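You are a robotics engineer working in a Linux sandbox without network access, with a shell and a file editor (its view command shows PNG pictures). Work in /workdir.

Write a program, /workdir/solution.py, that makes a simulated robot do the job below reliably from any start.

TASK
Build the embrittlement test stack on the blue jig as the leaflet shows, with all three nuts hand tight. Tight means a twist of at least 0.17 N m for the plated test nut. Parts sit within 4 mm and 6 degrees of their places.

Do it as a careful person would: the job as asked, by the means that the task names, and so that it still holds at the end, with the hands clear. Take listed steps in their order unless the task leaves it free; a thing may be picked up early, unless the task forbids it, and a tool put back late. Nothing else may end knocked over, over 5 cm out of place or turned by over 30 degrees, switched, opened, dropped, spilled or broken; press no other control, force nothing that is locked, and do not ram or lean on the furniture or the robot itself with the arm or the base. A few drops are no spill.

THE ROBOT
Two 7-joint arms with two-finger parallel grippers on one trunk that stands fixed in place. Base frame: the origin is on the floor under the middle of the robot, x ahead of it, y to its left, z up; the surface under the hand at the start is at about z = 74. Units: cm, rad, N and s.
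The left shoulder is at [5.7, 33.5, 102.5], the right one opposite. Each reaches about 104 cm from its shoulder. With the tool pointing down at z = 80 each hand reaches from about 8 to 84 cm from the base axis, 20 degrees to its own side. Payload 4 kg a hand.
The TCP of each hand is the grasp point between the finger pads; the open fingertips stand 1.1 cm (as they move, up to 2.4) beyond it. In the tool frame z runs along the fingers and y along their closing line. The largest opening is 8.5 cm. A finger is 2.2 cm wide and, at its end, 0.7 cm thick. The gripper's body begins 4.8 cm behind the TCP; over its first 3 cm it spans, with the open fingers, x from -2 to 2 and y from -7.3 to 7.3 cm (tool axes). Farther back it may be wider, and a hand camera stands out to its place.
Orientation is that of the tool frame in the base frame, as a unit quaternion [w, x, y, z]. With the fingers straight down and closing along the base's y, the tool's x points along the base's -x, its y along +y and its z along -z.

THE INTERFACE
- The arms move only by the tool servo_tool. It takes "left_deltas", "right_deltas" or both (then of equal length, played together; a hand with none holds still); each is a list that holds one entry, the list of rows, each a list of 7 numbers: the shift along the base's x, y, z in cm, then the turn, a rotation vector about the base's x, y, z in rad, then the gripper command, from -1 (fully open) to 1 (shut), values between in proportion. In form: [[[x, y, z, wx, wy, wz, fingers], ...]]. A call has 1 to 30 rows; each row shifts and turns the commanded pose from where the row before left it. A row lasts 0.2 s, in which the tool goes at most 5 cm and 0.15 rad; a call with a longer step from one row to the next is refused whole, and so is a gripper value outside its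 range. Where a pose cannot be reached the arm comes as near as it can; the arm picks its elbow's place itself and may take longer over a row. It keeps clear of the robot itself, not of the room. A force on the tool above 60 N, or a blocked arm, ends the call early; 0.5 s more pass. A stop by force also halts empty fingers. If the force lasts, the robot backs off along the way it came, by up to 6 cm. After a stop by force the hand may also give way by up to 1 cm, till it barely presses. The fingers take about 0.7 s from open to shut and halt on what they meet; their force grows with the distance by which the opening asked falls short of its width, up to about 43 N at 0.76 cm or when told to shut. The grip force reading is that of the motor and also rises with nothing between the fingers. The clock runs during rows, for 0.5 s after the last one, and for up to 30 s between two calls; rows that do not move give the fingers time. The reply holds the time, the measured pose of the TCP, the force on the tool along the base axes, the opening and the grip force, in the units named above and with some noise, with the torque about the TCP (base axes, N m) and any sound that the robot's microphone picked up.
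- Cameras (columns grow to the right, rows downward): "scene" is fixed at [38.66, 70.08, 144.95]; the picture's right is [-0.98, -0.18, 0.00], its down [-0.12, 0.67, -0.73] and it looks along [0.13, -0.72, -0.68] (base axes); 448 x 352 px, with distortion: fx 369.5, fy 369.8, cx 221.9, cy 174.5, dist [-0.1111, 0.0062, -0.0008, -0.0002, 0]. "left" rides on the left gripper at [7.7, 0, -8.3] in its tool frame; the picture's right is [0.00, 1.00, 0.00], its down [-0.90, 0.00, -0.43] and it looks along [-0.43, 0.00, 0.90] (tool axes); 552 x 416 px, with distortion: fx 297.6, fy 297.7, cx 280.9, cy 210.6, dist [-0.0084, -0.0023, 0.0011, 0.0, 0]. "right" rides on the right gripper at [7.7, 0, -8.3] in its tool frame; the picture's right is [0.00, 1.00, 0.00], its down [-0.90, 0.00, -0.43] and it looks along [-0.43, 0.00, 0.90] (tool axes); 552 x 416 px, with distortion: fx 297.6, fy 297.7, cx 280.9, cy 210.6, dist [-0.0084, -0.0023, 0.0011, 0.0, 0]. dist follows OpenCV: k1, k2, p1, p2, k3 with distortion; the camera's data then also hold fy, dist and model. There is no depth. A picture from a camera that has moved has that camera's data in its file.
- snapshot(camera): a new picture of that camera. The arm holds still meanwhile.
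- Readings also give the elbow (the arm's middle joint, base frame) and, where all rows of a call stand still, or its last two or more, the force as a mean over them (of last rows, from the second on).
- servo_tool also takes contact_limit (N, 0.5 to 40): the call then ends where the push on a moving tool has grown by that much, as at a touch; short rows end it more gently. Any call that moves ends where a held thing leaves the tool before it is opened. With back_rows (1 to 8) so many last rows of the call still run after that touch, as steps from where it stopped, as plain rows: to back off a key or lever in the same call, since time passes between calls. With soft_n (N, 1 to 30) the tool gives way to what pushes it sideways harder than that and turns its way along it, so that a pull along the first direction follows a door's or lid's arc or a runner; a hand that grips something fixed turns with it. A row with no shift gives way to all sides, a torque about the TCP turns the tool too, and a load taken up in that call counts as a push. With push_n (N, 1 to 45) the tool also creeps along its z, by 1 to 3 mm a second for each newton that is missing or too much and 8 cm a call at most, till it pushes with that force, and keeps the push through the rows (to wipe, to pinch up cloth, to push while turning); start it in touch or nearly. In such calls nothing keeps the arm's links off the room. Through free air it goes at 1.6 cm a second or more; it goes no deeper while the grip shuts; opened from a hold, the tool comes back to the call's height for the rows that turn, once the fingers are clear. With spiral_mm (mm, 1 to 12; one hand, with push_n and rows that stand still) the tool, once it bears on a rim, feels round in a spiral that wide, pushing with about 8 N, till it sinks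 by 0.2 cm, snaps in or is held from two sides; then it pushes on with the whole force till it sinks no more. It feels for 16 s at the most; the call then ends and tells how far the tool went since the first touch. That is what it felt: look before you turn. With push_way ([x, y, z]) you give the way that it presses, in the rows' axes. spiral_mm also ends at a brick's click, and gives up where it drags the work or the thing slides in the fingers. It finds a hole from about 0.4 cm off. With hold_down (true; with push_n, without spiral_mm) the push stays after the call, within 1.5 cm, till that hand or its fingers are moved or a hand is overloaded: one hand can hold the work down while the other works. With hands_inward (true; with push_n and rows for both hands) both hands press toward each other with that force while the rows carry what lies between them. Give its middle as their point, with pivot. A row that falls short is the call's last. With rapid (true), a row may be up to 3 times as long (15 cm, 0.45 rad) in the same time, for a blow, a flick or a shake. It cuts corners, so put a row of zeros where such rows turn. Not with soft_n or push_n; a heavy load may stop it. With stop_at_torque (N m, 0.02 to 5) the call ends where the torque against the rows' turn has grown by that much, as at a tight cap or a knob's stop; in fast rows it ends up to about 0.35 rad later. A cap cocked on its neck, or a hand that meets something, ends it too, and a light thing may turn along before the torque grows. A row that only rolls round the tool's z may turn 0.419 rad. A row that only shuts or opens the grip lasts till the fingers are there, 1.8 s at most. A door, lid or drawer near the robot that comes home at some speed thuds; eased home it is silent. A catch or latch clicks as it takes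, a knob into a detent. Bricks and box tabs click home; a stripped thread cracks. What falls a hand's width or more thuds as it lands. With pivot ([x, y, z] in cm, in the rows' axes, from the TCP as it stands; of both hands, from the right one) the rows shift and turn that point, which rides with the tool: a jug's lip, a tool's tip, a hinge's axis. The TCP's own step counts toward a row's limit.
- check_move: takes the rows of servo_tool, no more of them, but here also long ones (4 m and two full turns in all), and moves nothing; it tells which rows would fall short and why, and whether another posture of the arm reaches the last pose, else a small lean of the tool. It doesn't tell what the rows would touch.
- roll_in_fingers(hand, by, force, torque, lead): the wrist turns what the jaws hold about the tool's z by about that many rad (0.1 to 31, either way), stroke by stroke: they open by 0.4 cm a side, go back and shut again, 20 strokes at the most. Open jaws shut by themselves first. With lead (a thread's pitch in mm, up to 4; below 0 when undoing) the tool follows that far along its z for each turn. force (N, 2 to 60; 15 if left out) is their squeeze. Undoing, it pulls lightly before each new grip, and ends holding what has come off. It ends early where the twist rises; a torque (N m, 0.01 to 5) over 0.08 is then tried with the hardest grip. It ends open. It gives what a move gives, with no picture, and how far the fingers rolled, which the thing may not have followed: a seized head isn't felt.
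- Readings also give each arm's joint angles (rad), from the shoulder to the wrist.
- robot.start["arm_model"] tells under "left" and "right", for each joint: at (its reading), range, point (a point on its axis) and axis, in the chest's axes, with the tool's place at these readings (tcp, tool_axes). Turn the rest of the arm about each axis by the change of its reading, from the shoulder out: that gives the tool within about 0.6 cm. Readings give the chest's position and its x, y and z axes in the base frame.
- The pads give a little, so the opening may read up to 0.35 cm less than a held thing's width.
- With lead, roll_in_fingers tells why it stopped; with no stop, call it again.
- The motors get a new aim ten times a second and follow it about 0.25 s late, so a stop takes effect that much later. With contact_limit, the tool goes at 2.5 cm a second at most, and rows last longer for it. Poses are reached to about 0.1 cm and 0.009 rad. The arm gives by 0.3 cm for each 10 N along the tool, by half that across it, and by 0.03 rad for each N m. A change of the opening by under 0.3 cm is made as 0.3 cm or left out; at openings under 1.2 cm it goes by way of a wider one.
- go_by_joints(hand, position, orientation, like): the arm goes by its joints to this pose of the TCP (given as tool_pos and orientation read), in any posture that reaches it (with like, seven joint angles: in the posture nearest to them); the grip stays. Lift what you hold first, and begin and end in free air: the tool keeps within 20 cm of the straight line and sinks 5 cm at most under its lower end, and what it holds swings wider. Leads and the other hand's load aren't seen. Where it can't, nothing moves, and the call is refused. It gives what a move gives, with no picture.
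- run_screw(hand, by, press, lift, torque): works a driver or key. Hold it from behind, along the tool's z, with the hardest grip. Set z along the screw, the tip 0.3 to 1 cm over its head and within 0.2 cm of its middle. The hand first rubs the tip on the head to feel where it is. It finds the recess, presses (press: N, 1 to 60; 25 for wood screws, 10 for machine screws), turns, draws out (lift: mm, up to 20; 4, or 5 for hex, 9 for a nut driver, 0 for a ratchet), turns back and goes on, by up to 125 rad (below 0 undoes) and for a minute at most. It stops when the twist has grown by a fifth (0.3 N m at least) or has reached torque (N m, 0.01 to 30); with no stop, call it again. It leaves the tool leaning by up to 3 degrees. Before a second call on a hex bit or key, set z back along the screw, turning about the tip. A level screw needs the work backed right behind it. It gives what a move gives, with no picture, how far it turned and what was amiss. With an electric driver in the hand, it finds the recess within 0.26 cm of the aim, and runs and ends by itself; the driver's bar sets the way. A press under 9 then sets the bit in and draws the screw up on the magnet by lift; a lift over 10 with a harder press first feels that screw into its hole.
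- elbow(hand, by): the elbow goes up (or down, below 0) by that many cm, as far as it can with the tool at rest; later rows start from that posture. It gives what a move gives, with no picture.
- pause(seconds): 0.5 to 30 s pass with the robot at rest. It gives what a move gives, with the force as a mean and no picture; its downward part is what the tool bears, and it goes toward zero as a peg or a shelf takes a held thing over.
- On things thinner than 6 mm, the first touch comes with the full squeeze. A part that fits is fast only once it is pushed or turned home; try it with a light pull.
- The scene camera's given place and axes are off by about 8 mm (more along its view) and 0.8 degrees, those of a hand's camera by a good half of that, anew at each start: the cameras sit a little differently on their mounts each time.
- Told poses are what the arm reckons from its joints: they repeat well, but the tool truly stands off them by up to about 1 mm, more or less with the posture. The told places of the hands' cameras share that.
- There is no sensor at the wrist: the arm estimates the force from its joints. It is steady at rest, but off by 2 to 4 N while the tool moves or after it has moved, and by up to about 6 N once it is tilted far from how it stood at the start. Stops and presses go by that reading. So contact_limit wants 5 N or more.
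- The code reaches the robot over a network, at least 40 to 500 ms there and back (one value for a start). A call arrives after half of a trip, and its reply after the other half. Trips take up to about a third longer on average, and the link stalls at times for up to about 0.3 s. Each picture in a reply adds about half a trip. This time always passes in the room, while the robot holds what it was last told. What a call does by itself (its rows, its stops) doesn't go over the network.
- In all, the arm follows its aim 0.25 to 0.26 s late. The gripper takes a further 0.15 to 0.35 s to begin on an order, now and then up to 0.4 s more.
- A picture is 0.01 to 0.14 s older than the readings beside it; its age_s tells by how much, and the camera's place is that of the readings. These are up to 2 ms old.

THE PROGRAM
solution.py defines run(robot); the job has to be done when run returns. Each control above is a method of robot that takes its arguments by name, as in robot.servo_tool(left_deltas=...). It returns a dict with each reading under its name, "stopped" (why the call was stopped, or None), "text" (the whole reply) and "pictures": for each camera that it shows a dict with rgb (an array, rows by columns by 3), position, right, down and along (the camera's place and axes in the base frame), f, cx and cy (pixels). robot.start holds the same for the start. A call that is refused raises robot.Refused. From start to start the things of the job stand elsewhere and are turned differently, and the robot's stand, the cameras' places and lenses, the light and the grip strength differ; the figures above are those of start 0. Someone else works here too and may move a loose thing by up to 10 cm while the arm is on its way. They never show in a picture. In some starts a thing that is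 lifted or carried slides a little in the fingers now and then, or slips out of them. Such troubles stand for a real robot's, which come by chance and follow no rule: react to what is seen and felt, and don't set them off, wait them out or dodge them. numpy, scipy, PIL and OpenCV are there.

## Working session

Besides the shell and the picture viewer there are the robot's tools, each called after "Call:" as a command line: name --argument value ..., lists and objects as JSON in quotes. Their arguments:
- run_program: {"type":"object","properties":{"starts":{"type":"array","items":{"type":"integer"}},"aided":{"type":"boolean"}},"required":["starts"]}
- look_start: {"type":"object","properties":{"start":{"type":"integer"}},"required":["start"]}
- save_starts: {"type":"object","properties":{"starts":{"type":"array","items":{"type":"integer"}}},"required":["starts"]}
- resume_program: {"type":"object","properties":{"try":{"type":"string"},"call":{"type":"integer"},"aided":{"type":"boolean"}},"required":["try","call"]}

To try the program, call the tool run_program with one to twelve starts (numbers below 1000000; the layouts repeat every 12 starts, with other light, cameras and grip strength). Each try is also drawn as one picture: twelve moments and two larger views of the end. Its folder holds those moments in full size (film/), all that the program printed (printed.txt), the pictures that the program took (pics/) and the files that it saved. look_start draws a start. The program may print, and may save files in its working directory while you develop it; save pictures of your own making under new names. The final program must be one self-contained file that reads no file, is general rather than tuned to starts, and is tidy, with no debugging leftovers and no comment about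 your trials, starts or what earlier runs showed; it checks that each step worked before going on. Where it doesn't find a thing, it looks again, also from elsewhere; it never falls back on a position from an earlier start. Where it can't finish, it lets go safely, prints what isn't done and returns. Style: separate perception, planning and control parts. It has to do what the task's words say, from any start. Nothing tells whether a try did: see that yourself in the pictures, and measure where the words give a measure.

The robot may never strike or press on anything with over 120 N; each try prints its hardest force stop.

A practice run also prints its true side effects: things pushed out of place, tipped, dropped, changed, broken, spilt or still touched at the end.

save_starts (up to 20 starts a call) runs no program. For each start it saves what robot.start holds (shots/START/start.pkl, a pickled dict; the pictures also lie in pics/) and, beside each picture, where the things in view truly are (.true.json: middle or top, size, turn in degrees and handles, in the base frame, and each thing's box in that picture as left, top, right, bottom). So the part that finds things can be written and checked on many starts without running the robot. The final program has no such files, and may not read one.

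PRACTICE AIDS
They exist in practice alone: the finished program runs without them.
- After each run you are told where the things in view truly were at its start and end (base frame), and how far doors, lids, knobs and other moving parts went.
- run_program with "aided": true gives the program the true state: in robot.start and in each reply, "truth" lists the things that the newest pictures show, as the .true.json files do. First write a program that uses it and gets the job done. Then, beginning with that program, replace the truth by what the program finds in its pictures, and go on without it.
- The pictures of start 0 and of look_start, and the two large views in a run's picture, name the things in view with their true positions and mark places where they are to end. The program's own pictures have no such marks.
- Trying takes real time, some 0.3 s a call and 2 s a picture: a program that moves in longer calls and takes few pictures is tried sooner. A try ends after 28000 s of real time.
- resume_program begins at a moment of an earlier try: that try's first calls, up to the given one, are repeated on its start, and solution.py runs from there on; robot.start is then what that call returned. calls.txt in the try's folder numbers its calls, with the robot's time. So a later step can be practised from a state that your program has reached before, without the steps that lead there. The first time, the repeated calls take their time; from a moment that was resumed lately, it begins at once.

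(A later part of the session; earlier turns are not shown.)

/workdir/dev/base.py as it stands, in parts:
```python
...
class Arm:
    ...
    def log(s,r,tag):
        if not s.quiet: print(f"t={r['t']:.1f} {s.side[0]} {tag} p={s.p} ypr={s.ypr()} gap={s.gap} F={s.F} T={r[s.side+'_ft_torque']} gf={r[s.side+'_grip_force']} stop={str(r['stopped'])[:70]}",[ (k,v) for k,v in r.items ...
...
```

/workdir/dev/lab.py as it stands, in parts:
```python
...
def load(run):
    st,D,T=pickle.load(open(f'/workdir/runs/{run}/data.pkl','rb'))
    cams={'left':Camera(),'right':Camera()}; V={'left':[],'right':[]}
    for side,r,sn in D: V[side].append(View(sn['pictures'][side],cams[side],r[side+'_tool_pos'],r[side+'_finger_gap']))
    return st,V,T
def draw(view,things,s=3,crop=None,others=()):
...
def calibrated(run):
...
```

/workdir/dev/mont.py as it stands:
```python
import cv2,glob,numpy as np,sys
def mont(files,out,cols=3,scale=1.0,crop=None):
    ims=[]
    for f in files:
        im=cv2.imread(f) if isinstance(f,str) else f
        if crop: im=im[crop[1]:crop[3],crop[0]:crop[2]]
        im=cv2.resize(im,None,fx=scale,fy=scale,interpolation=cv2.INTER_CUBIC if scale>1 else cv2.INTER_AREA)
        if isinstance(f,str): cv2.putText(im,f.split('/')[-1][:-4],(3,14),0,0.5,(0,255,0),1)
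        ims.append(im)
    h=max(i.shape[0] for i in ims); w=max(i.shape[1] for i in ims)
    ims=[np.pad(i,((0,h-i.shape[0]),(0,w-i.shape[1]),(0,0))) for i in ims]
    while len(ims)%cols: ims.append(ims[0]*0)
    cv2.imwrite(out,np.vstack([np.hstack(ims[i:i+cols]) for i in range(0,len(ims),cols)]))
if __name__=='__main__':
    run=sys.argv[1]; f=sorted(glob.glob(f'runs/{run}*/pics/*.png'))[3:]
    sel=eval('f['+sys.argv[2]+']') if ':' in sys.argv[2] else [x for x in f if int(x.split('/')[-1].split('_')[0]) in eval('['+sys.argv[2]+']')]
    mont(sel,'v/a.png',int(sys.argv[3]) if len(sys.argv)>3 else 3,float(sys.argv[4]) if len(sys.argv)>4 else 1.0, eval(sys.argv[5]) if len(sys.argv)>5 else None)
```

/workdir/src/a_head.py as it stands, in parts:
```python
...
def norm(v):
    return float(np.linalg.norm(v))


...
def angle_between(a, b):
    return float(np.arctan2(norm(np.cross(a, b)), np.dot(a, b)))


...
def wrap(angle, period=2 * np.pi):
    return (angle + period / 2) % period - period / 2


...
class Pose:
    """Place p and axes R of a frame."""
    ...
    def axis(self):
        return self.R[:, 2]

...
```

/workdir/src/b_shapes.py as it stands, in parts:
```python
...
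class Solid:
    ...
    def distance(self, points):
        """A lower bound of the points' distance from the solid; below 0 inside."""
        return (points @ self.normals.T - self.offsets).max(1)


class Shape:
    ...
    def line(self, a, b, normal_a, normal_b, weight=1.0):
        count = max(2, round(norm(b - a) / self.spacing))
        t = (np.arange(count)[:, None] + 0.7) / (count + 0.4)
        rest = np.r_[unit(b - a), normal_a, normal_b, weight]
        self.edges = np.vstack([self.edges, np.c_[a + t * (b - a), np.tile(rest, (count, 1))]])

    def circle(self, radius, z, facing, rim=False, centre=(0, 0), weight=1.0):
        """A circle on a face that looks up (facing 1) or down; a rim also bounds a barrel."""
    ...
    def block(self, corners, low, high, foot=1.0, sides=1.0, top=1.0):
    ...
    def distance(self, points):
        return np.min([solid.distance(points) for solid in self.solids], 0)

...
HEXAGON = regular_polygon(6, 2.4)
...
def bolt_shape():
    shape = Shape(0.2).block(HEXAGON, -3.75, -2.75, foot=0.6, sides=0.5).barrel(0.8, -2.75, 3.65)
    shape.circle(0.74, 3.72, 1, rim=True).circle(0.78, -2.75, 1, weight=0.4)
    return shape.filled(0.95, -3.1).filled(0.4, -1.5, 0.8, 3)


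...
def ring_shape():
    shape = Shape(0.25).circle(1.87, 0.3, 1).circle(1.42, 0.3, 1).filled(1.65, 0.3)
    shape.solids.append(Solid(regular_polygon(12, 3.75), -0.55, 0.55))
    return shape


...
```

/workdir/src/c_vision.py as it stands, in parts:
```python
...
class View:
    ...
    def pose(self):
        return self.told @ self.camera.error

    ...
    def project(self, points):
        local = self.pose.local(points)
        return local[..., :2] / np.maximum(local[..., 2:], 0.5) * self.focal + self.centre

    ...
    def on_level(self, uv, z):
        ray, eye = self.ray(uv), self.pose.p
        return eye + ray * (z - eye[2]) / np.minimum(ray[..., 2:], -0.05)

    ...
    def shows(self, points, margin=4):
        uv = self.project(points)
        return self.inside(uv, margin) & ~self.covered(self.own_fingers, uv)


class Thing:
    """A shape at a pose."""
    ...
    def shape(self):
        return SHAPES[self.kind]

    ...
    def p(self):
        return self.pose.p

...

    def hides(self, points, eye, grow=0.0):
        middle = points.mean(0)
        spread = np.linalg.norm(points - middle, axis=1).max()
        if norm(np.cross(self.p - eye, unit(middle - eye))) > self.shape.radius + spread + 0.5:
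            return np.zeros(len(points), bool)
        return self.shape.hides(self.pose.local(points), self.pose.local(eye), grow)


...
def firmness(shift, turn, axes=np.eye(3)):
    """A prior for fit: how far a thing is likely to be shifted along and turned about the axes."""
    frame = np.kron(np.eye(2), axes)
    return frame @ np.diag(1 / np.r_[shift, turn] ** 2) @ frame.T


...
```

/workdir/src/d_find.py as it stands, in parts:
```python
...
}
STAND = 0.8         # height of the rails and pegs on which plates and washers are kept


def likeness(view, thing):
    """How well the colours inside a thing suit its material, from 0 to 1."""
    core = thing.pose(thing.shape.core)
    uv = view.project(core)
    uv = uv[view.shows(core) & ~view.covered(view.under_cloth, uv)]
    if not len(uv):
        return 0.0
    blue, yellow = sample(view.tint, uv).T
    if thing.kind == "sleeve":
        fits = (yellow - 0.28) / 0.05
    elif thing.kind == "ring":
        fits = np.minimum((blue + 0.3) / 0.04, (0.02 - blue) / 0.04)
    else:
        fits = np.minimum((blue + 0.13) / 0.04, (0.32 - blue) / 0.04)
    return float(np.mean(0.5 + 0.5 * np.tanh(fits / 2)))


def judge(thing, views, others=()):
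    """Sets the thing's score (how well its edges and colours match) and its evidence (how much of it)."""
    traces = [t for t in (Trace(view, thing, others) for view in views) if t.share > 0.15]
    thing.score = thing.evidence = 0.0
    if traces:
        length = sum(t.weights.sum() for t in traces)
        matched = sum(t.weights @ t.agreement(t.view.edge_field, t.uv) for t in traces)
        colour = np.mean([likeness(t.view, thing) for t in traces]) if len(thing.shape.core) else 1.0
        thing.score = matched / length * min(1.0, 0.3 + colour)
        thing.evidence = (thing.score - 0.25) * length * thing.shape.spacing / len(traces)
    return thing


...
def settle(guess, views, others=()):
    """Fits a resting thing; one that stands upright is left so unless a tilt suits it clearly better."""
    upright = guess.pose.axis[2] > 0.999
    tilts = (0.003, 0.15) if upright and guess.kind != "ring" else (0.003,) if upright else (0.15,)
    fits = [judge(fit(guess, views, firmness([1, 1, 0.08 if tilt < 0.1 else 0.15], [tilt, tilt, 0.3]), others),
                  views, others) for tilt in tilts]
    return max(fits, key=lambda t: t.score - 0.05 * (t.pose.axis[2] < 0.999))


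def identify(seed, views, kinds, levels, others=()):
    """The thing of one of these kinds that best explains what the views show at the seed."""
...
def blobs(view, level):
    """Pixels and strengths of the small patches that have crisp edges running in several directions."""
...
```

View /workdir/v/a.png

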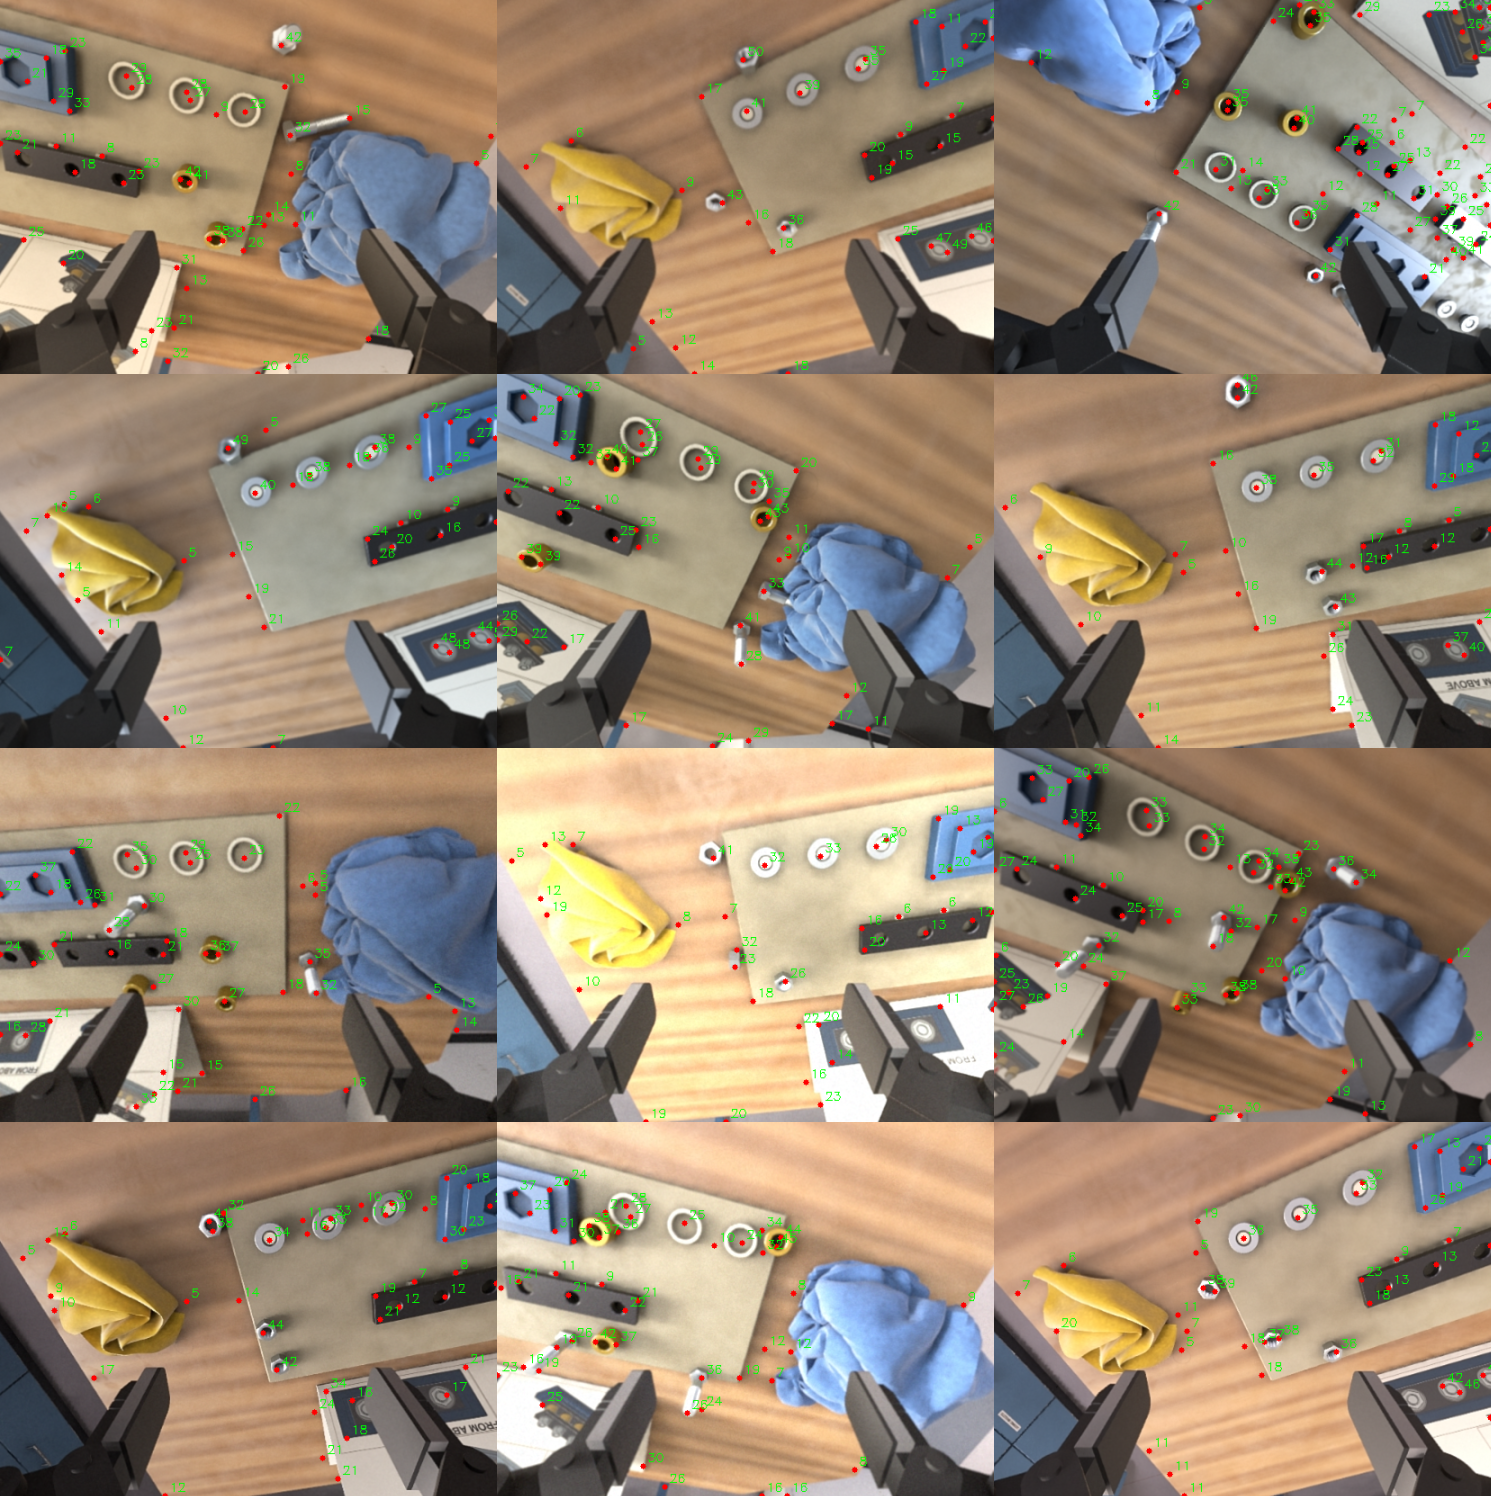

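```bash
cd /workdir && cat > src/e_world.py <<'E'
class World:
    """What is known of the table top."""

    def __init__(self, jig):
        self.things, self.stands, self.views = [], [], []
        self.cloth = np.zeros((0, 3))
        self.set_jig(jig)

    def set_jig(self, jig):
        self.jig = jig
        self.board = Thing("board", jig.pose @ Pose([0, 7, -1.8]))
        self.table = self.board.p[2] - 0.5

    def loose(self, kind):
        return sorted((t for t in self.things if t.kind == kind), key=lambda t: -t.score)

    def around(self, point, reach, but=None):
        return [t for t in [self.jig, *self.things]
                if t is not but and norm((t.p - point)[:2]) < reach + t.shape.radius]

    def ground(self, points, margin=0.0):
        """Height of the table or the board under the points."""
        local = np.abs(self.board.pose.local(points))
        return self.table + 1.0 * np.all(local[..., :2] < [33 + margin, 12.5 + margin], -1)

    def levels(self, point):
        return sorted({float(self.ground(point, margin)) for margin in (-2.5, 2.5)})

    def in_work_area(self, point):
        along, back, _ = self.board.pose.local(point)
        return abs(along) < 58 and -38 < back < (14.5 if abs(along) < 22 else 24)

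    def discover(self, views, kinds=tuple(RESTS), log=None):
        """Looks at every patch in the views that no known thing explains."""
        seeds = [(strength, view, view.on_level(uv, self.table + 1.7))
                 for view in views for uv, strength in zip(*blobs(view, self.table)) if strength > 0.17]
        tried = []
        for strength, view, seed in sorted(seeds, key=lambda s: -s[0]):
            others = self.around(seed, 12)
            behind = seed + (seed - view.pose.p) * 0.1
            if (not self.in_work_area(seed) or any(norm(seed - old) < 1.0 for old in tried)
                    or any(t.hides(behind[None], view.pose.p, 0.45)[0] for t in others)):
                continue
            tried.append(seed)
            showing = [v for v in views if v is not view and v.shows(seed[None], 12)[0]]
            showing = [view] + sorted(showing, key=lambda v: norm(v.pose.p - seed))[:2]
            thing = identify(seed, showing, kinds, self.levels(seed), others)
            if log is not None: log.append((strength,seed,thing,len(showing)))
            if thing and thing.score > 0.42:
                self.admit(thing)

    def admit(self, thing):
        """Adds a thing, unless a better supported one is in its place."""
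        rivals = [t for t in self.things if t.overlaps(thing) or thing.overlaps(t)]
        if all(thing.evidence > t.evidence for t in rivals):
            self.things = [t for t in self.things if t not in rivals] + [thing]


E
python3 - <<'E'
s=open('/workdir/src/c_vision.py').read()
s=s.replace('''    def hides(self, points, eye, grow=0.0):
        middle''','''    def overlaps(self, other):
        return bool(np.any(self.shape.distance(self.pose.local(other.pose(other.shape.core))) < -0.1))

    def hides(self, points, eye, grow=0.0):
        middle''')
open('/workdir/src/c_vision.py','w').write(s)
E
cat > dev/t9.py <<'E'
exec(open('/workdir/dev/lab.py').read())
import time
for run in sys.argv[1:]:
    st,V,TT,jj=calibrated('010_start'+run); J=jj['left']
    TT+= [Thing('ring',Pose(J.p+[-1.5,y,-.75])) for y in (15.5,22,28.5)]
    W=World(J); log=[]; t0=time.time()
    W.discover(V['left'][:8]+V['right'][:8],log=log)
    print(run,'time %.0f'%(time.time()-t0),len(log),'seeds; rejected:',' '.join('%s%.2f'%(l[2].kind[0],l[2].score) for l in log if l[2] and l[2].score<=.42))
    used=set(); line=[]
    for t in TT:
        if t.kind=='jig': continue
        c=min(W.things,key=lambda w:norm(w.p-t.p)); d=norm(c.p-t.p); tilt=angle_between(c.pose.axis,UP)/DEG
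        if d<1.5: used.add(c)
        bad=d>.35 or c.kind!=t.kind or abs(tilt-getattr(t,'tilt',0))>8
        if bad or getattr(t,'tilt',0): print('  ','BAD' if bad else 'ok',t.kind,t.p,getattr(t,'tilt',0),'->',c.kind,c.p,'%.0f s%.2f e%.1f'%(tilt,c.score,c.evidence))
        else: line.append('%s%.2f'%(t.kind[0],c.score))
    print('  ',' '.join(sorted(line)))
    for w in W.things:
        if w not in used: print('   EXTRA',w.kind,w.p,'%.0f s%.2f e%.1f'%(angle_between(w.pose.axis,UP)/DEG,w.score,w.evidence))
E
export OMP_NUM_THREADS=1 OPENBLAS_NUM_THREADS=1; (python3 dev/t9.py 0 3 5 > /tmp/a.txt 2>&1 &  python3 dev/t9.py 7 9 10 > /tmp/b.txt 2>&1; wait); cat /tmp/a.txt /tmp/b.txt
```

```text
0 time 37 36 seeds; rejected: r0.14 b0.41 p0.28 r0.09 r0.32 r0.16 r0.09 s0.19 r0.17 w0.41 r0.35 r0.15 r0.09 b0.18 r0.12 b0.37 r0.17
   BAD bolt [57.8 32.2 75. ] 94 -> washer [57.966 23.737 75.524] 11 s0.46 e3.3
   ok nut [ 53.  -31.4  75.3] 36 -> nut [ 52.942 -31.442  75.332] 34 s0.53 e4.2
   BAD ring [57.986 10.528 75.55 ] 0 -> washer [57.772 10.525 75.623] 13 s0.53 e4.4
   BAD ring [57.986 17.028 75.55 ] 0 -> washer [57.98  17.135 75.123] 1 s0.48 e3.5
   BAD ring [57.986 23.528 75.55 ] 0 -> washer [57.966 23.737 75.524] 11 s0.46 e3.3
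   b0.53 b0.59 n0.51 n0.59 p0.62 p0.68 s0.71 s0.81 s0.82 w0.80 w0.82 w0.85
3 time 53 73 seeds; rejected: b0.39 w0.39 n0.18 r0.28 r0.21 n0.07 b0.27 p0.39 r0.20 w0.30 p0.33 p0.18 r0.22 r0.19 p0.25 p0.06 p0.18 p0.30 n0.06 b0.19 r0.16 r0.23 r0.23 r0.20 s0.31 r0.21 p0.12 p0.25 b0.18 r0.20 r0.24 r0.35 p0.04 n0.07 r0.18 r0.19 n0.12 r0.22 p0.35 r0.20 p0.05 r0.20
   BAD bolt [79.1 33.5 77.7] 0 -> sleeve [71.323 29.059 76.223] 2 s0.51 e3.8
   BAD washer [ 53. -22.  76.] 0 -> washer [ 53.005 -22.134  75.809] 11 s0.57 e3.5
   BAD sleeve [59.3 31.7 76.2] 0 -> sleeve [59.377 31.747 75.714] 12 s0.73 e5.8
   BAD nut [46.7  8.  74.7] 0 -> nut [46.463  7.864 74.926] 2 s0.53 e4.0
   BAD nut [ 48.  -29.9  75.3] 31 -> nut [ 48.249 -29.944  75.299] 40 s0.46 e3.0
   BAD ring [52.917 21.971 75.55 ] 0 -> ring [52.92  21.458 75.479] 0 s0.69 e1.7
   b0.45 b0.54 n0.63 p0.57 p0.66 r0.69 r0.71 s0.51 s0.73 w0.59 w0.65
   EXTRA sleeve [ 60.879 -43.078  75.449] 97 s0.45 e1.0
5 time 33 40 seeds; rejected: p0.39 b0.34 r0.09 b0.20 b0.24 n0.10 r0.17 p0.32 r0.17 r0.10 r0.15 p0.42 r0.15 n0.00 r0.10
   ok bolt [70.2 44.  75.3] 88 -> bolt [70.284 43.992 75.289] 90 s0.46 e2.8
   BAD ring [58.027 26.932 75.55 ] 0 -> washer [58.028 27.144 75.59 ] 11 s0.45 e3.2
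   BAD ring [58.027 33.432 75.55 ] 0 -> washer [57.961 33.633 75.502] 10 s0.47 e3.4
   b0.57 b0.60 n0.53 n0.54 n0.62 p0.65 p0.69 r0.88 s0.74 s0.79 s0.80 w0.85 w0.88 w0.89
   EXTRA washer [ 58.001 -17.092  76.   ] 1 s0.90 e5.2
   EXTRA nut [82.359 41.885 75.216] 91 s0.80 e1.4
7 time 33 40 seeds; rejected: n0.11 w0.24 p0.36 r0.15 b0.31 r0.28 b0.38 r0.30 w0.35 s0.30 s0.28 p0.27 r0.34 r0.15 b0.39 r0.32 r0.22 r0.06
   ok nut [ 70.5 -24.4  75.2] 90 -> nut [ 70.476 -24.658  75.178] 88 s0.54 e2.5
   b0.44 b0.50 b0.54 n0.47 n0.59 p0.52 p0.70 r0.67 r0.72 r0.80 s0.55 s0.68 s0.71 w0.74 w0.78 w0.84
   EXTRA ring [ 61.034 -47.086  74.55 ] 0 s0.60 e0.9
9 time 42 55 seeds; rejected: r0.27 s0.32 n0.23 r0.10 p0.33 p0.24 s0.41 n0.17 r0.11 p0.41 n0.12 p0.39 r0.30 r0.23 r0.06 r0.20 r0.29 r0.10 p0.35 r0.29 r0.33 b0.34 s0.05 r0.19 r0.14 n0.10 r0.21 r0.12 r0.15 r0.27
   ok sleeve [75.2 31.8 75.8] 27 -> sleeve [75.153 31.775 75.798] 30 s0.46 e2.8
   BAD ring [53.008 33.479 75.55 ] 0 -> ring [53.231 33.859 75.524] 0 s0.66 e1.8
   b0.45 b0.50 b0.52 n0.47 n0.48 n0.57 p0.58 p0.73 r0.77 r0.77 s0.63 s0.65 w0.75 w0.78 w0.84
   EXTRA ring [61.455 34.285 74.548] 0 s0.57 e0.8
   EXTRA washer [ 53.13  -10.739  75.608] 5 s0.88 e3.6
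10 time 39 47 seeds; rejected: r0.13 r0.19 r0.35 r0.33 r0.13 n0.30 w0.37 r0.22 r0.20 r0.34 r0.20 r0.10 b0.21 r0.20 r0.22 w0.06 p0.42
   ok bolt [ 48.4 -10.8  75. ] 94 -> bolt [ 48.396 -10.824  75.019] 95 s0.57 e6.0
   BAD ring [58.006 10.512 75.55 ] 0 -> washer [57.702 10.368 75.841] 17 s0.50 e3.8
   BAD ring [58.006 17.012 75.55 ] 0 -> washer [58.237 17.146 75.598] 14 s0.50 e3.7
   BAD ring [58.006 23.512 75.55 ] 0 -> washer [57.79  23.748 75.568] 11 s0.58 e5.1
   b0.55 b0.60 n0.53 n0.57 n0.62 p0.69 p0.70 s0.73 s0.78 s0.82 w0.79 w0.79 w0.88
   EXTRA washer [57.958 17.873 74.149] 0 s0.44 e1.2
   EXTRA washer [ 58.146 -20.789  75.486] 7 s0.78 e3.0
```

```bash
cd /workdir && sed -i 's/Solid(regular_polygon(12, 3.75), -0.55, 0.55)/Solid(regular_polygon(12, 3.7), -0.55, 0.3)/' src/b_shapes.py && cat > dev/t10.py <<'E'
exec(open('/workdir/dev/lab.py').read())
import time
ims=[]
for run in sys.argv[2:]:
    st,V,TT,jj=calibrated('010_start'+run); J=jj['left']; W=World(J)
    for side in V:
        for i in range(8,len(V[side]),2):
            vs=V[side][i:i+2]
            t=min(TT,key=lambda t:sum(norm(v.project(t.p)-v.centre) for v in vs))
            others=[o for o in TT if o is not t and not o.tilt and norm(o.p-t.p)<14]
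            seed=t.p+[.4,-.3,0]; t0=time.time()
            res={k:identify(seed,vs,[k],W.levels(seed),others) for k in ('bolt','nut','sleeve','washer')}
            c=res[t.kind]; tilt=angle_between(c.pose.axis,UP)/DEG
            print(run,side[0],t.kind[0],t.tilt,'d',c.p-t.p,'tilt %.0f yaw %.1f s%.2f e%.1f'%(tilt,wrap(c.pose.yaw/DEG-t.yawdeg,60) if t.kind!='sleeve' else 0,c.score,c.evidence),'|',' '.join('%s%.2f/%.1f'%(k[0],r.score,r.evidence) for k,r in res.items() if r and k!=t.kind),'%.1fs'%(time.time()-t0))
            if t.tilt: ims+=[draw(v,[c],3,55) for v in vs]
mont(ims,sys.argv[1],4)
E
export OMP_NUM_THREADS=1 OPENBLAS_NUM_THREADS=1; (python3 dev/t10.py v/a.png 0 3 5 > /tmp/a.txt 2>&1 &  python3 dev/t10.py v/b.png 7 9 10 > /tmp/b.txt 2>&1; wait); cat /tmp/a.txt /tmp/b.txt; python3 -c "
import cv2,numpy as np
cv2.imwrite('v/a.png',np.vstack([cv2.imread('v/a.png'),cv2.imread('v/b.png')]))"
```

```text
0 l s 0 d [-0.012 -0.023 -0.008] tilt 2 yaw 0.0 s0.85 e10.9 | b0.07/-2.9 n0.13/-1.6 w0.17/-1.2 0.5s
0 l b 94 d [-0.028  0.031 -0.005] tilt 94 yaw 0.7 s0.52 e5.6 | n0.34/1.1 s0.08/-2.6 0.4s
0 l s 0 d [ 0.027  0.036 -0.065] tilt 2 yaw 0.0 s0.84 e10.8 | b0.07/-2.9 n0.12/-1.9 w0.20/-0.8 0.5s
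0 l b 0 d [-0.041  0.047 -0.073] tilt 0 yaw 1.0 s0.53 e4.4 | n0.19/-0.5 s0.05/-2.9 w0.21/-0.7 0.5s
0 l s 0 d [0.021 0.058 0.005] tilt 2 yaw 0.0 s0.85 e11.0 | b0.06/-3.0 n0.12/-1.7 w0.16/-1.4 0.5s
0 r b 0 d [ 0.009 -0.03  -0.043] tilt 0 yaw 1.2 s0.57 e5.1 | n0.29/0.4 s0.07/-2.6 w0.21/-0.6 0.5s
0 r n 0 d [ 0.026 -0.032  0.01 ] tilt 2 yaw -0.6 s0.63 e5.4 | b0.26/0.2 s0.10/-2.1 w0.52/4.2 0.5s
0 r n 36 d [-0.009 -0.029 -0.011] tilt 34 yaw 5.9 s0.64 e5.1 | b0.24/-0.2 s0.12/-2.3 w0.44/2.8 0.5s
0 r n 0 d [ 0.011 -0.036  0.016] tilt 1 yaw -0.2 s0.63 e5.5 | b0.30/0.8 s0.10/-2.4 w0.42/2.5 0.5s
3 l n 0 d [-0.115 -0.086  0.027] tilt 0 yaw 0.7 s0.66 e5.6 | b0.30/0.7 s0.13/-2.0 w0.29/0.7 0.5s
3 l s 0 d [-0.058 -0.099  0.004] tilt 0 yaw 0.0 s0.86 e9.6 | b0.10/-1.8 n0.11/-1.7 w0.18/-1.0 0.4s
3 l s 0 d [-0.08  -0.01   0.034] tilt 0 yaw 0.0 s0.86 e10.4 | b0.07/-2.3 n0.13/-1.7 w0.18/-1.1 0.5s
3 l s 0 d [-0.062 -0.074  0.022] tilt 0 yaw 0.0 s0.81 e8.8 | b0.09/-1.9 n0.13/-1.6 w0.16/-1.4 0.5s
3 l b 0 d [-0.024 -0.1    0.083] tilt 1 yaw 0.4 s0.61 e4.3 | n0.46/2.6 s0.09/-2.3 w0.25/-0.1 0.3s
3 l s 0 d [-0.043 -0.195 -0.257] tilt 1 yaw 0.0 s0.83 e9.2 | b0.10/-1.8 n0.15/-1.2 w0.17/-1.3 0.5s
3 l n 0 d [-0.097 -0.059  0.063] tilt 0 yaw -0.4 s0.76 e6.3 | b0.08/-3.3 s0.12/-1.9 w0.41/2.5 0.5s
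3 r n 0 d [-0.013  0.015  0.06 ] tilt 1 yaw 1.0 s0.66 e5.8 | b0.12/-2.5 s0.09/-2.6 w0.40/2.3 0.4s
3 r n 31 d [ 0.058  0.012 -0.037] tilt 27 yaw 5.3 s0.61 e4.7 | b0.15/-2.0 s0.09/-2.7 w0.33/1.1 0.4s
5 l b 0 d [ 0.04  -0.071 -0.04 ] tilt 1 yaw 1.9 s0.59 e5.5 | n0.17/-0.7 s0.06/-2.7 w0.24/-0.2 0.3s
5 l s 0 d [ 0.051 -0.05   0.02 ] tilt 2 yaw 0.0 s0.84 e10.9 | b0.10/-2.8 n0.11/-2.0 w0.16/-1.3 0.4s
5 l b 88 d [ 0.072 -0.132 -0.046] tilt 90 yaw -28.9 s0.53 e4.6 | n0.38/1.5 s0.07/-2.4 0.3s
5 l s 0 d [ 0.033 -0.123  0.019] tilt 0 yaw 0.0 s0.79 e9.9 | b0.07/-2.9 n0.11/-2.0 w0.16/-1.4 0.4s
5 l b 0 d [ 0.068 -0.057 -0.013] tilt 0 yaw 1.2 s0.55 e4.8 | n0.22/-0.3 s0.08/-2.4 w0.22/-0.5 0.4s
5 l s 0 d [ 0.041 -0.077  0.019] tilt 2 yaw 0.0 s0.84 e10.7 | b0.07/-2.9 n0.12/-1.8 w0.16/-1.4 0.4s
5 r n 0 d [-0.014 -0.011  0.055] tilt 1 yaw 0.4 s0.69 e6.2 | b0.32/1.1 s0.10/-2.2 w0.46/3.2 0.4s
5 r n 0 d [ 0.008 -0.075  0.05 ] tilt 1 yaw 0.5 s0.70 e6.5 | b0.38/2.2 s0.11/-2.5 w0.48/3.5 0.4s
5 r n 0 d [ 0.021 -0.03   0.089] tilt 1 yaw 0.9 s0.67 e6.1 | b0.26/0.1 s0.09/-2.3 w0.42/2.6 0.4s
7 l b 0 d [ 0.007 -0.114  0.038] tilt 0 yaw 1.0 s0.50 e4.1 | n0.24/-0.1 s0.07/-2.6 0.4s
7 l s 0 d [ 0.097 -0.056  0.01 ] tilt 2 yaw 0.0 s0.81 e10.3 | b0.06/-3.3 n0.11/-1.8 w0.15/-1.5 0.6s
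7 l b 0 d [ 0.054 -0.054 -0.049] tilt 0 yaw 1.5 s0.55 e5.0 | n0.32/0.9 w0.26/0.1 0.4s
7 l s 0 d [ 0.061 -0.071  0.078] tilt 2 yaw 0.0 s0.76 e9.4 | b0.09/-3.2 n0.10/-2.2 w0.13/-1.8 0.6s
7 l b 0 d [ 0.058 -0.066 -0.008] tilt 1 yaw -1.2 s0.51 e4.2 | n0.22/-0.4 s0.07/-2.6 w0.21/-0.5 0.5s
7 l s 0 d [ 0.072 -0.07   0.032] tilt 2 yaw 0.0 s0.79 e10.0 | b0.05/-3.6 n0.13/-1.6 w0.14/-1.6 0.4s
7 r n 0 d [ 0.013 -0.101  0.116] tilt 2 yaw -1.4 s0.58 e4.8 | b0.28/0.5 s0.10/-2.4 w0.45/2.9 0.5s
7 r n 0 d [-0.011 -0.126  0.061] tilt 2 yaw 0.8 s0.63 e5.5 | b0.29/0.7 s0.10/-2.1 w0.47/3.1 0.5s
7 r n 90 d [-0.01  -0.197  0.064] tilt 93 yaw -30.0 s0.58 e3.1 | s0.08/-2.4 w0.21/-0.6 0.4s
9 l b 0 d [ 0.035  0.009 -0.033] tilt 0 yaw -0.0 s0.53 e4.5 | n0.21/-0.4 s0.07/-3.2 w0.21/-0.6 0.4s
9 l s 0 d [ 0.034  0.165 -0.116] tilt 7 yaw 0.0 s0.74 e8.9 | b0.07/-2.9 n0.12/-1.9 w0.15/-1.5 0.5s
9 l b 0 d [ 0.039  0.001 -0.075] tilt 1 yaw 0.0 s0.44 e3.1 | n0.19/-0.5 w0.18/-1.0 0.3s
9 l s 0 d [ 0.019 -0.003 -0.047] tilt 0 yaw 0.0 s0.72 e8.6 | b0.11/-2.7 n0.11/-2.0 w0.15/-1.5 0.5s
9 l b 0 d [-0.024 -0.053  0.011] tilt 0 yaw -0.2 s0.45 e3.1 | n0.21/-0.5 s0.06/-2.8 w0.24/-0.2 0.4s
9 l s 27 d [-0.004 -0.016 -0.034] tilt 25 yaw 0.0 s0.71 e8.6 | b0.09/-3.0 n0.10/-2.1 w0.09/-2.4 0.4s
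9 r n 0 d [-0.004  0.016  0.097] tilt 2 yaw 0.5 s0.67 e6.1 | b0.30/0.8 s0.11/-2.4 w0.33/1.2 0.5s
9 r n 0 d [ 0.001 -0.019  0.055] tilt 1 yaw 0.1 s0.65 e6.0 | b0.28/0.5 s0.08/-2.4 w0.35/1.6 0.5s
9 r n 0 d [0.013 0.023 0.082] tilt 2 yaw 0.4 s0.62 e5.5 | b0.28/0.5 s0.11/-2.5 w0.37/1.9 0.5s
10 l b 0 d [-0.013  0.022 -0.123] tilt 0 yaw 0.0 s0.57 e5.2 | n0.37/1.7 s0.07/-3.0 w0.36/1.6 0.4s
10 l s 0 d [ 0.01   0.019 -0.025] tilt 2 yaw 0.0 s0.83 e10.7 | b0.12/-2.2 n0.14/-1.6 w0.17/-1.2 0.4s
10 l b 0 d [-0.023 -0.015 -0.032] tilt 0 yaw 1.0 s0.57 e5.5 | n0.35/1.3 s0.08/-2.9 w0.27/0.3 0.5s
10 l s 0 d [ 0.013 -0.013  0.047] tilt 2 yaw 0.0 s0.84 e10.7 | b0.20/-1.1 n0.11/-2.0 w0.18/-1.1 0.4s
10 l s 0 d [ 0.03   0.037 -0.003] tilt 2 yaw 0.0 s0.85 e11.1 | b0.14/-1.9 n0.16/-1.1 w0.16/-1.3 0.4s
10 r b 94 d [ 0.023 -0.025 -0.166] tilt 96 yaw 1.4 s0.49 e5.3 | n0.36/1.4 s0.08/-2.4 w0.19/-1.0 0.3s
10 r n 0 d [ 0.013 -0.033  0.085] tilt 2 yaw 0.1 s0.62 e5.2 | b0.16/-1.9 s0.12/-2.2 w0.40/2.3 0.4s
10 r n 0 d [ 0.034 -0.025 -0.061] tilt 1 yaw -1.6 s0.65 e5.8 | b0.32/1.2 s0.10/-2.2 w0.45/3.0 0.4s
10 r n 0 d [ 0.03  -0.04  -0.063] tilt 2 yaw -0.2 s0.64 e5.8 | b0.28/0.6 s0.09/-2.3 w0.32/1.1 0.5s
```

View /workdir/v/a.png

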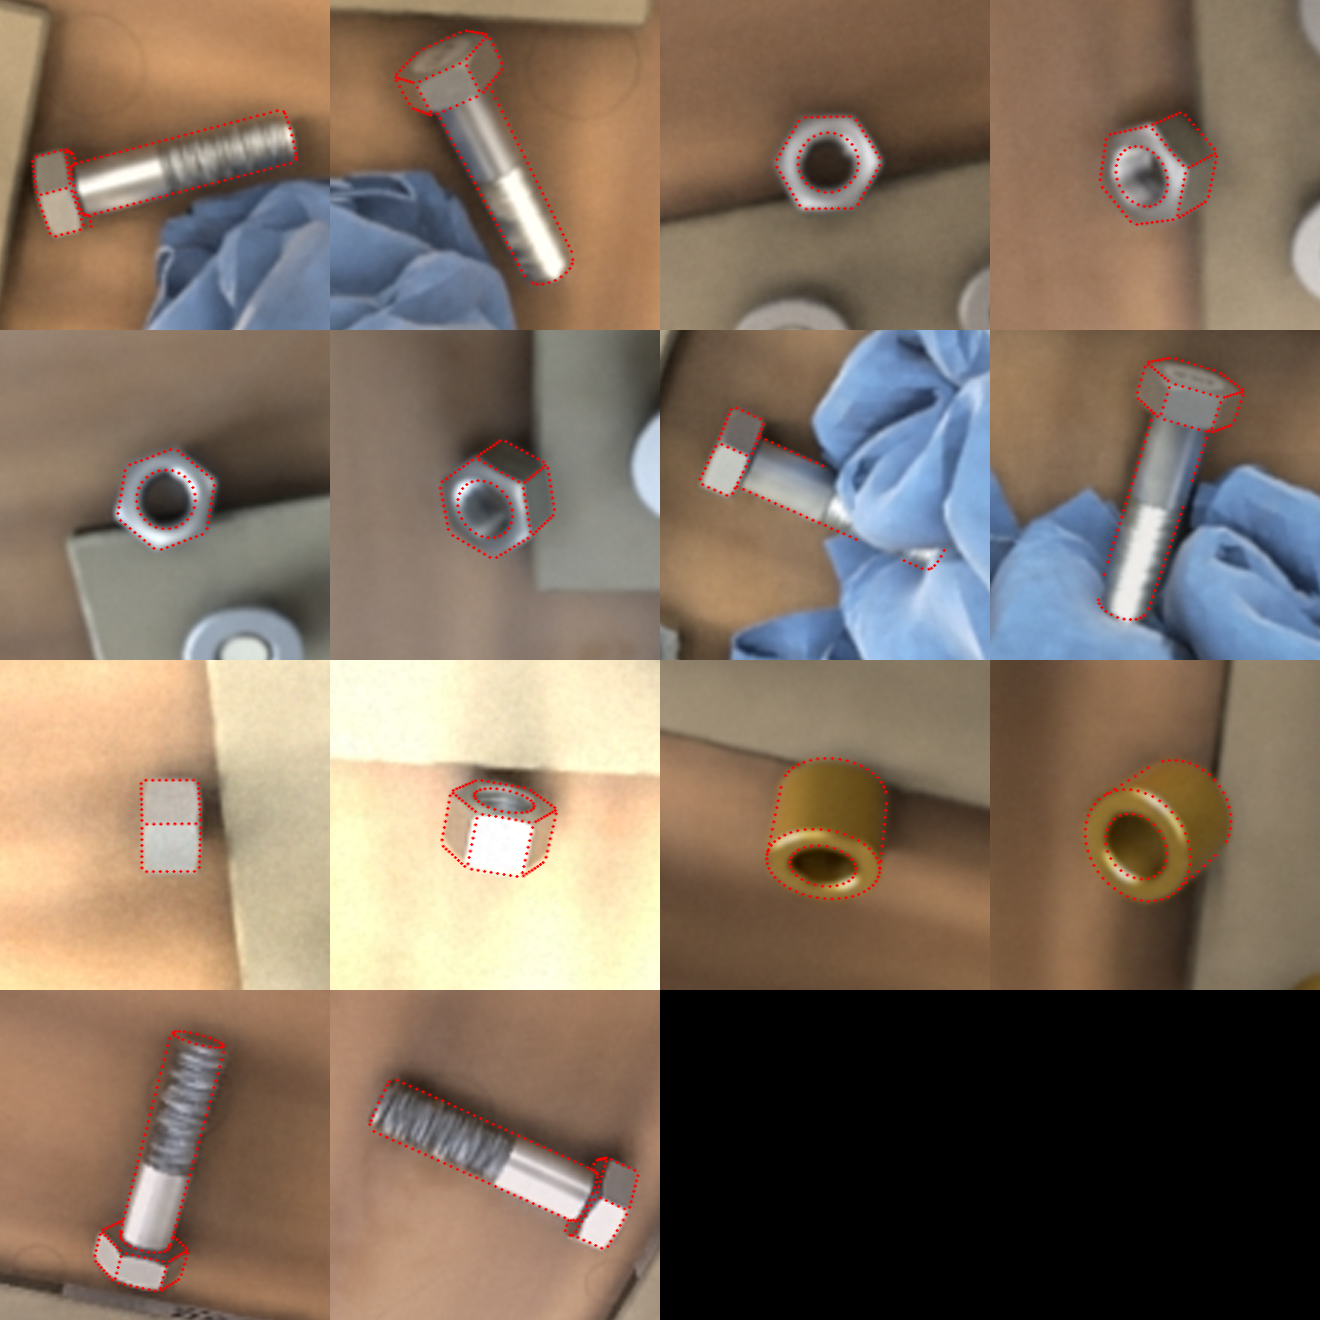

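```bash
cd /workdir && python3 - <<'E'
s=open('src/b_shapes.py').read()
s=s.replace("block(HEXAGON, -3.75, -2.75, foot=0.6, sides=0.5)","block(HEXAGON, -3.75, -2.75, foot=0.5, sides=0.4)")
s=s.replace("shape.circle(0.74, 3.72, 1, rim=True).circle(0.78, -2.75, 1, weight=0.4)","shape.circle(0.73, 3.73, 1, rim=True, weight=0.8).circle(0.78, -2.75, 1, weight=0.4)\n    shape.circle(0.8, -0.05, 0, rim=True, weight=0.5)")
open('src/b_shapes.py','w').write(s)
s=open('src/d_find.py').read()
s=s.replace('''STAND = 0.8 ''','''CLARITY = {     # share of a thing's edges that a picture usually shows; polished steel hides many
    "jig": 0.65, "board": 0.65, "plate": 0.68, "bolt": 0.55, "nut": 0.64, "sleeve": 0.8, "washer": 0.8, "ring": 0.75,
}
STAND = 0.8 ''')
s=s.replace("thing.score = matched / length * min(1.0, 0.3 + colour)","thing.score = matched / length / CLARITY[thing.kind] * min(1.0, 0.3 + colour)").replace("(thing.score - 0.25)","(thing.score - 0.45)")
s=s.replace('''    upright = guess.pose.axis[2] > 0.999
    tilts = (0.003, 0.15) if upright and guess.kind != "ring" else (0.003,) if upright else (0.15,)
    fits = [judge(fit(guess, views, firmness([1, 1, 0.08 if tilt < 0.1 else 0.15], [tilt, tilt, 0.3]), others),
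                  views, others) for tilt in tilts]
    return max(fits, key=lambda t: t.score - 0.05 * (t.pose.axis[2] < 0.999))
''','''    priors = [ANY_TILT] if guess.pose.axis[2] < 0.999 else [LEVEL, ANY_TILT]
    fits = [judge(fit(guess, views, prior, others), views, others) for prior in priors]
    return fits[-1] if fits[-1].score > fits[0].score + 0.08 else fits[0]
''')
s=s.replace('''def likeness(''','''LEVEL = firmness([1, 1, 0.06], [1e-4, 1e-4, 0.3])
ANY_TILT = firmness([1, 1, 0.12], [0.15, 0.15, 0.3])


def likeness(''').replace("kept\n\n\nLEVEL","kept\nLEVEL")
open('src/d_find.py','w').write(s)
s=open('src/e_world.py').read()
s=s.replace("thing.score > 0.42","thing.score > 0.6 and thing.evidence > 1.5")
open('src/e_world.py','w').write(s)
s=open('dev/t9.py').read()
s=s.replace("l[2].score<=.42","0.45<l[2].score<=.6")
open('dev/t9.py','w').write(s)
E
export OMP_NUM_THREADS=1 OPENBLAS_NUM_THREADS=1; (python3 dev/t9.py 0 3 5 > /tmp/a.txt 2>&1 &  python3 dev/t9.py 7 9 10 > /tmp/b.txt 2>&1; wait); cat /tmp/a.txt /tmp/b.txt
```

```text
0 time 48 36 seeds; rejected: w0.51 r0.57
   BAD plate [69.5  5.  76.3] 0 -> plate [69.648  5.207 75.88 ] 0 s0.77 e13.5
   BAD bolt [57.8 32.2 75. ] 94 -> bolt [57.393 32.062 75.029] 93 s0.72 e4.8
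   ok nut [ 53.  -31.4  75.3] 36 -> nut [ 52.945 -31.442  75.328] 34 s0.83 e5.6
   b0.99 b1.11 n0.78 n0.92 p0.99 r1.13 r1.15 r1.18 s0.89 s1.00 s1.01 w1.00 w1.02 w1.06
   EXTRA bolt [ 82.325 -18.248  76.341] 95 s0.78 e4.9
3 time 72 70 seeds; rejected: b0.48 p0.57 p0.49 s0.56
   BAD bolt [79.1 33.5 77.7] 0 -> sleeve [71.294 29.045 76.219] 0 s0.63 e2.7
   BAD washer [ 53. -22.  76.] 0 -> washer [ 53.192 -22.252  75.751] 3 s0.94 e2.6
   BAD sleeve [59.3 31.7 76.2] 0 -> sleeve [59.377 31.744 75.722] 11 s0.91 e5.6
   BAD nut [ 48.  -29.9  75.3] 31 -> nut [ 48.249 -29.944  75.298] 40 s0.72 e3.8
   b0.68 b0.77 n0.82 n0.99 p0.84 p0.95 r0.85 r0.97 r1.03 s0.63 s0.90 w0.73 w0.81
5 time 42 40 seeds; rejected: p0.57 b0.60 p0.49
   ok bolt [70.2 44.  75.3] 88 -> bolt [70.355 43.961 75.185] 91 s0.74 e3.9
   b1.05 b1.11 n0.81 n0.84 n0.96 p0.94 p1.01 r1.06 r1.12 r1.14 s0.92 s0.96 s0.97 w1.07 w1.09 w1.12
   EXTRA washer [ 58.005 -17.089  76.   ] 0 s1.13 e5.5
   EXTRA nut [82.249 41.864 75.209] 91 s1.23 e2.0
   EXTRA plate [69.683 -5.653 75.515] 0 s0.64 e2.0
7 time 43 40 seeds; rejected: p0.49 b0.48 b0.56 n0.50
   ok nut [ 70.5 -24.4  75.2] 90 -> nut [ 70.474 -24.656  75.182] 88 s0.84 e3.4
   b0.86 b0.93 b1.02 n0.73 n0.92 p0.76 p1.01 r0.99 r1.02 r1.08 s0.68 s0.84 s0.88 w0.93 w0.98 w1.05
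   EXTRA bolt [ 83.056 -12.304  74.829] 92 s0.66 e4.3
   EXTRA ring [57.944 38.383 75.423] 0 s1.00 e10.1
9 time 70 62 seeds; rejected: s0.57 p0.46 s0.49 s0.57 s0.53 s0.54 p0.59 p0.57 r0.60 p0.51 s0.58 r0.59 b0.60 s0.55
   BAD sleeve [75.2 31.8 75.8] 27 -> sleeve [69.713 37.446 76.209] 0 s0.77 e6.2
   b0.84 b0.94 b0.97 n0.73 n0.75 n0.90 p1.06 p1.09 r1.01 r1.05 r1.05 s0.77 s0.81 w0.97 w1.06 w1.10
10 time 49 46 seeds; rejected: n0.48 w0.46 r0.57 r0.58
   ok bolt [ 48.4 -10.8  75. ] 94 -> bolt [ 48.413 -10.827  75.016] 95 s1.02 e10.7
   b1.02 b1.11 n0.83 n0.89 n0.97 p1.01 p1.02 r0.92 r0.97 r1.09 s0.91 s0.98 s0.98 w0.97 w0.99 w1.10
```

```bash
cd /workdir && cat runs/00[3-9]*/printed.txt | grep -o "stop=.*" | sed 's/\[.*//' | sort | uniq -c | sort -rn | head; grep -h -i "short\|would" runs/00[3-9]*/printed.txt | cut -c1-420 | head -8; tail -n 25 runs/009_start4/printed.txt | cut -c1-330; python3 -c "
import pickle
st=pickle.load(open('shots/0/start.pkl','rb'));print({k:v for k,v in st.items() if k.startswith('chest')}, st['pictures']['left']['right'],st['arm_model']['right']['point'],list(st['arm_model']))"
```

```text
     82 stop=None 
     17 stop=None pics=
      3 stop=stopped in row 17 (left hand): the force on the tool changed by as muc 
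      3 stop=stopped in row 11 (right hand): the force on the tool changed by as mu 
      2 stop=the twist at the wrist rose to the torque asked for 
      1 stop=stopped in row 7 (right hand): the force on the tool changed by as much as was asked; the commanded pose now lies on the row's line, as far along as the tool got 
      1 stop=stopped in row 7 (right hand): the force on the tool changed by as muc 
      1 stop=stopped in row 7 (left hand): the force on the tool changed by as much as was asked; the commanded pose now lies on the row's line, as far along as the tool got 
      1 stop=stopped in row 6 (right hand): the force on the tool changed by as muc 
      1 stop=stopped in row 5 (left hand): the force on the tool changed by as much as was asked; the commanded pose now lies on the row's line, as far along as the tool got 
{'stopped': None, 'text': 'right hand would fall short: row 1 (row 1: joint 4, 7 at its end (1 is at the shoulder); short by 26.8 cm and 0.0 rad; no clear posture reaches the last pose from here)', 'right hand would fall short': 'row 1 (row 1: joint 4, 7 at its end (1 is at the shoulder); short by 26.8 cm and 0.0 rad; no clear posture reaches the last pose from here)', 'truth': [{'name': 'hardened plate', 'centre': [
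     truth test nut [67.9, -33.1, 75.7] 123.0 0
t=426.5 r n=3 {} p=[59.63 -5.03 87.75] ypr=[-90.16  -0.16  -0.  ] gap=2.41 F=[ 1.5 -0.5  1.5] T=[0.09, 0.13, -0.11] gf=43.4 stop=None []
     truth test nut [59.6, -5.1, 85.9] 60.0 0
t=428.4 r n=8 {'contact_limit': 6} p=[59.58 -4.97 86.51] ypr=[-90.16  -0.08  -0.08] gap=2.41 F=[-1.2 -0.2  3.5] T=[0.17, 0.02, 0.14] gf=43.6 stop=stopped in row 6 (right hand): the force on the tool changed by as muc []
     truth test nut [59.6, -5.0, 84.6] 60.0 0
t=437.4 r roll p=[59.69 -5.12 86.45] ypr=[-261.97    0.33    0.14] gap=3.6 F=[ 0.8 -1.   1.7] T=[0.2, 0.11, -0.1] gf=0.2 stop=None [('fingers rolled', 3.002), ('strokes', 2)]
25.989473342895508
     truth test nut [59.6, -5.0, 84.5] -112.0 0
     truth jig [59.5, -5.0, 76.3] -90.0 0
     truth test bolt [59.6, -5.0, 80.5] 89.0 0
t=483.9 r roll p=[59.55 -5.01 86.18] ypr=[65.    0.29 -0.18] gap=3.6 F=[ 0.5 -1.8  1.5] T=[0.31, 0.05, 0.09] gf=0.1 stop=None [('fingers rolled', 10.001), ('strokes', 4)]
91.00415825843811
     truth test nut [59.5, -5.0, 84.2] 35.0 0
     truth jig [59.5, -5.0, 76.3] -90.0 0
     truth test bolt [59.5, -5.0, 80.5] 89.0 0
t=544.0 r roll p=[59.53 -5.04 85.91] ypr=[24.82 -0.45  0.1 ] gap=3.6 F=[ 0.6 -0.7  0. ] T=[0.22, -0.06, -0.09] gf=0.2 stop=None [('fingers rolled', 13.265), ('strokes', 5)]
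117.13056898117065
     truth test nut [59.5, -5.0, 83.8] -5.0 0
     truth jig [59.5, -5.0, 76.3] -90.0 0
     truth test bolt [59.5, -5.0, 80.5] 88.0 0
t=610.7 r roll p=[59.58 -5.06 85.72] ypr=[-223.95    0.36    0.64] gap=3.6 F=[-0.6 -0.2  1.8] T=[0.11, -0.23, -0.25] gf=0.0 stop=the twist at the wrist rose to the torque asked for [('fingers rolled', 11.449), ('strokes', 6)]
125.88750457763672
     truth test nut [59.5, -5.0, 83.4] 45.0 0
     truth jig [59.5, -5.0, 76.3] -90.0 0
     truth test bolt [59.5, -5.0, 80.5] 87.0 0
{'chest position': [-0.01, 0.01, 102.48], 'chest axes': [[1.0, -0.0002, 0.0], [0.0002, 1.0, 0.0], [0.0, 0.0, 1.0]]} [-0.002   1.      0.0012] [[6.0, -33.0, -12.84], [5.72, -33.46, 0.0], [11.92, -38.02, 19.59], [18.07, -41.58, 39.4], [33.29, -27.4, 37.85], [41.2, -20.42, 36.95], [41.2, -20.41, 20.2]] ['left', 'right']
```

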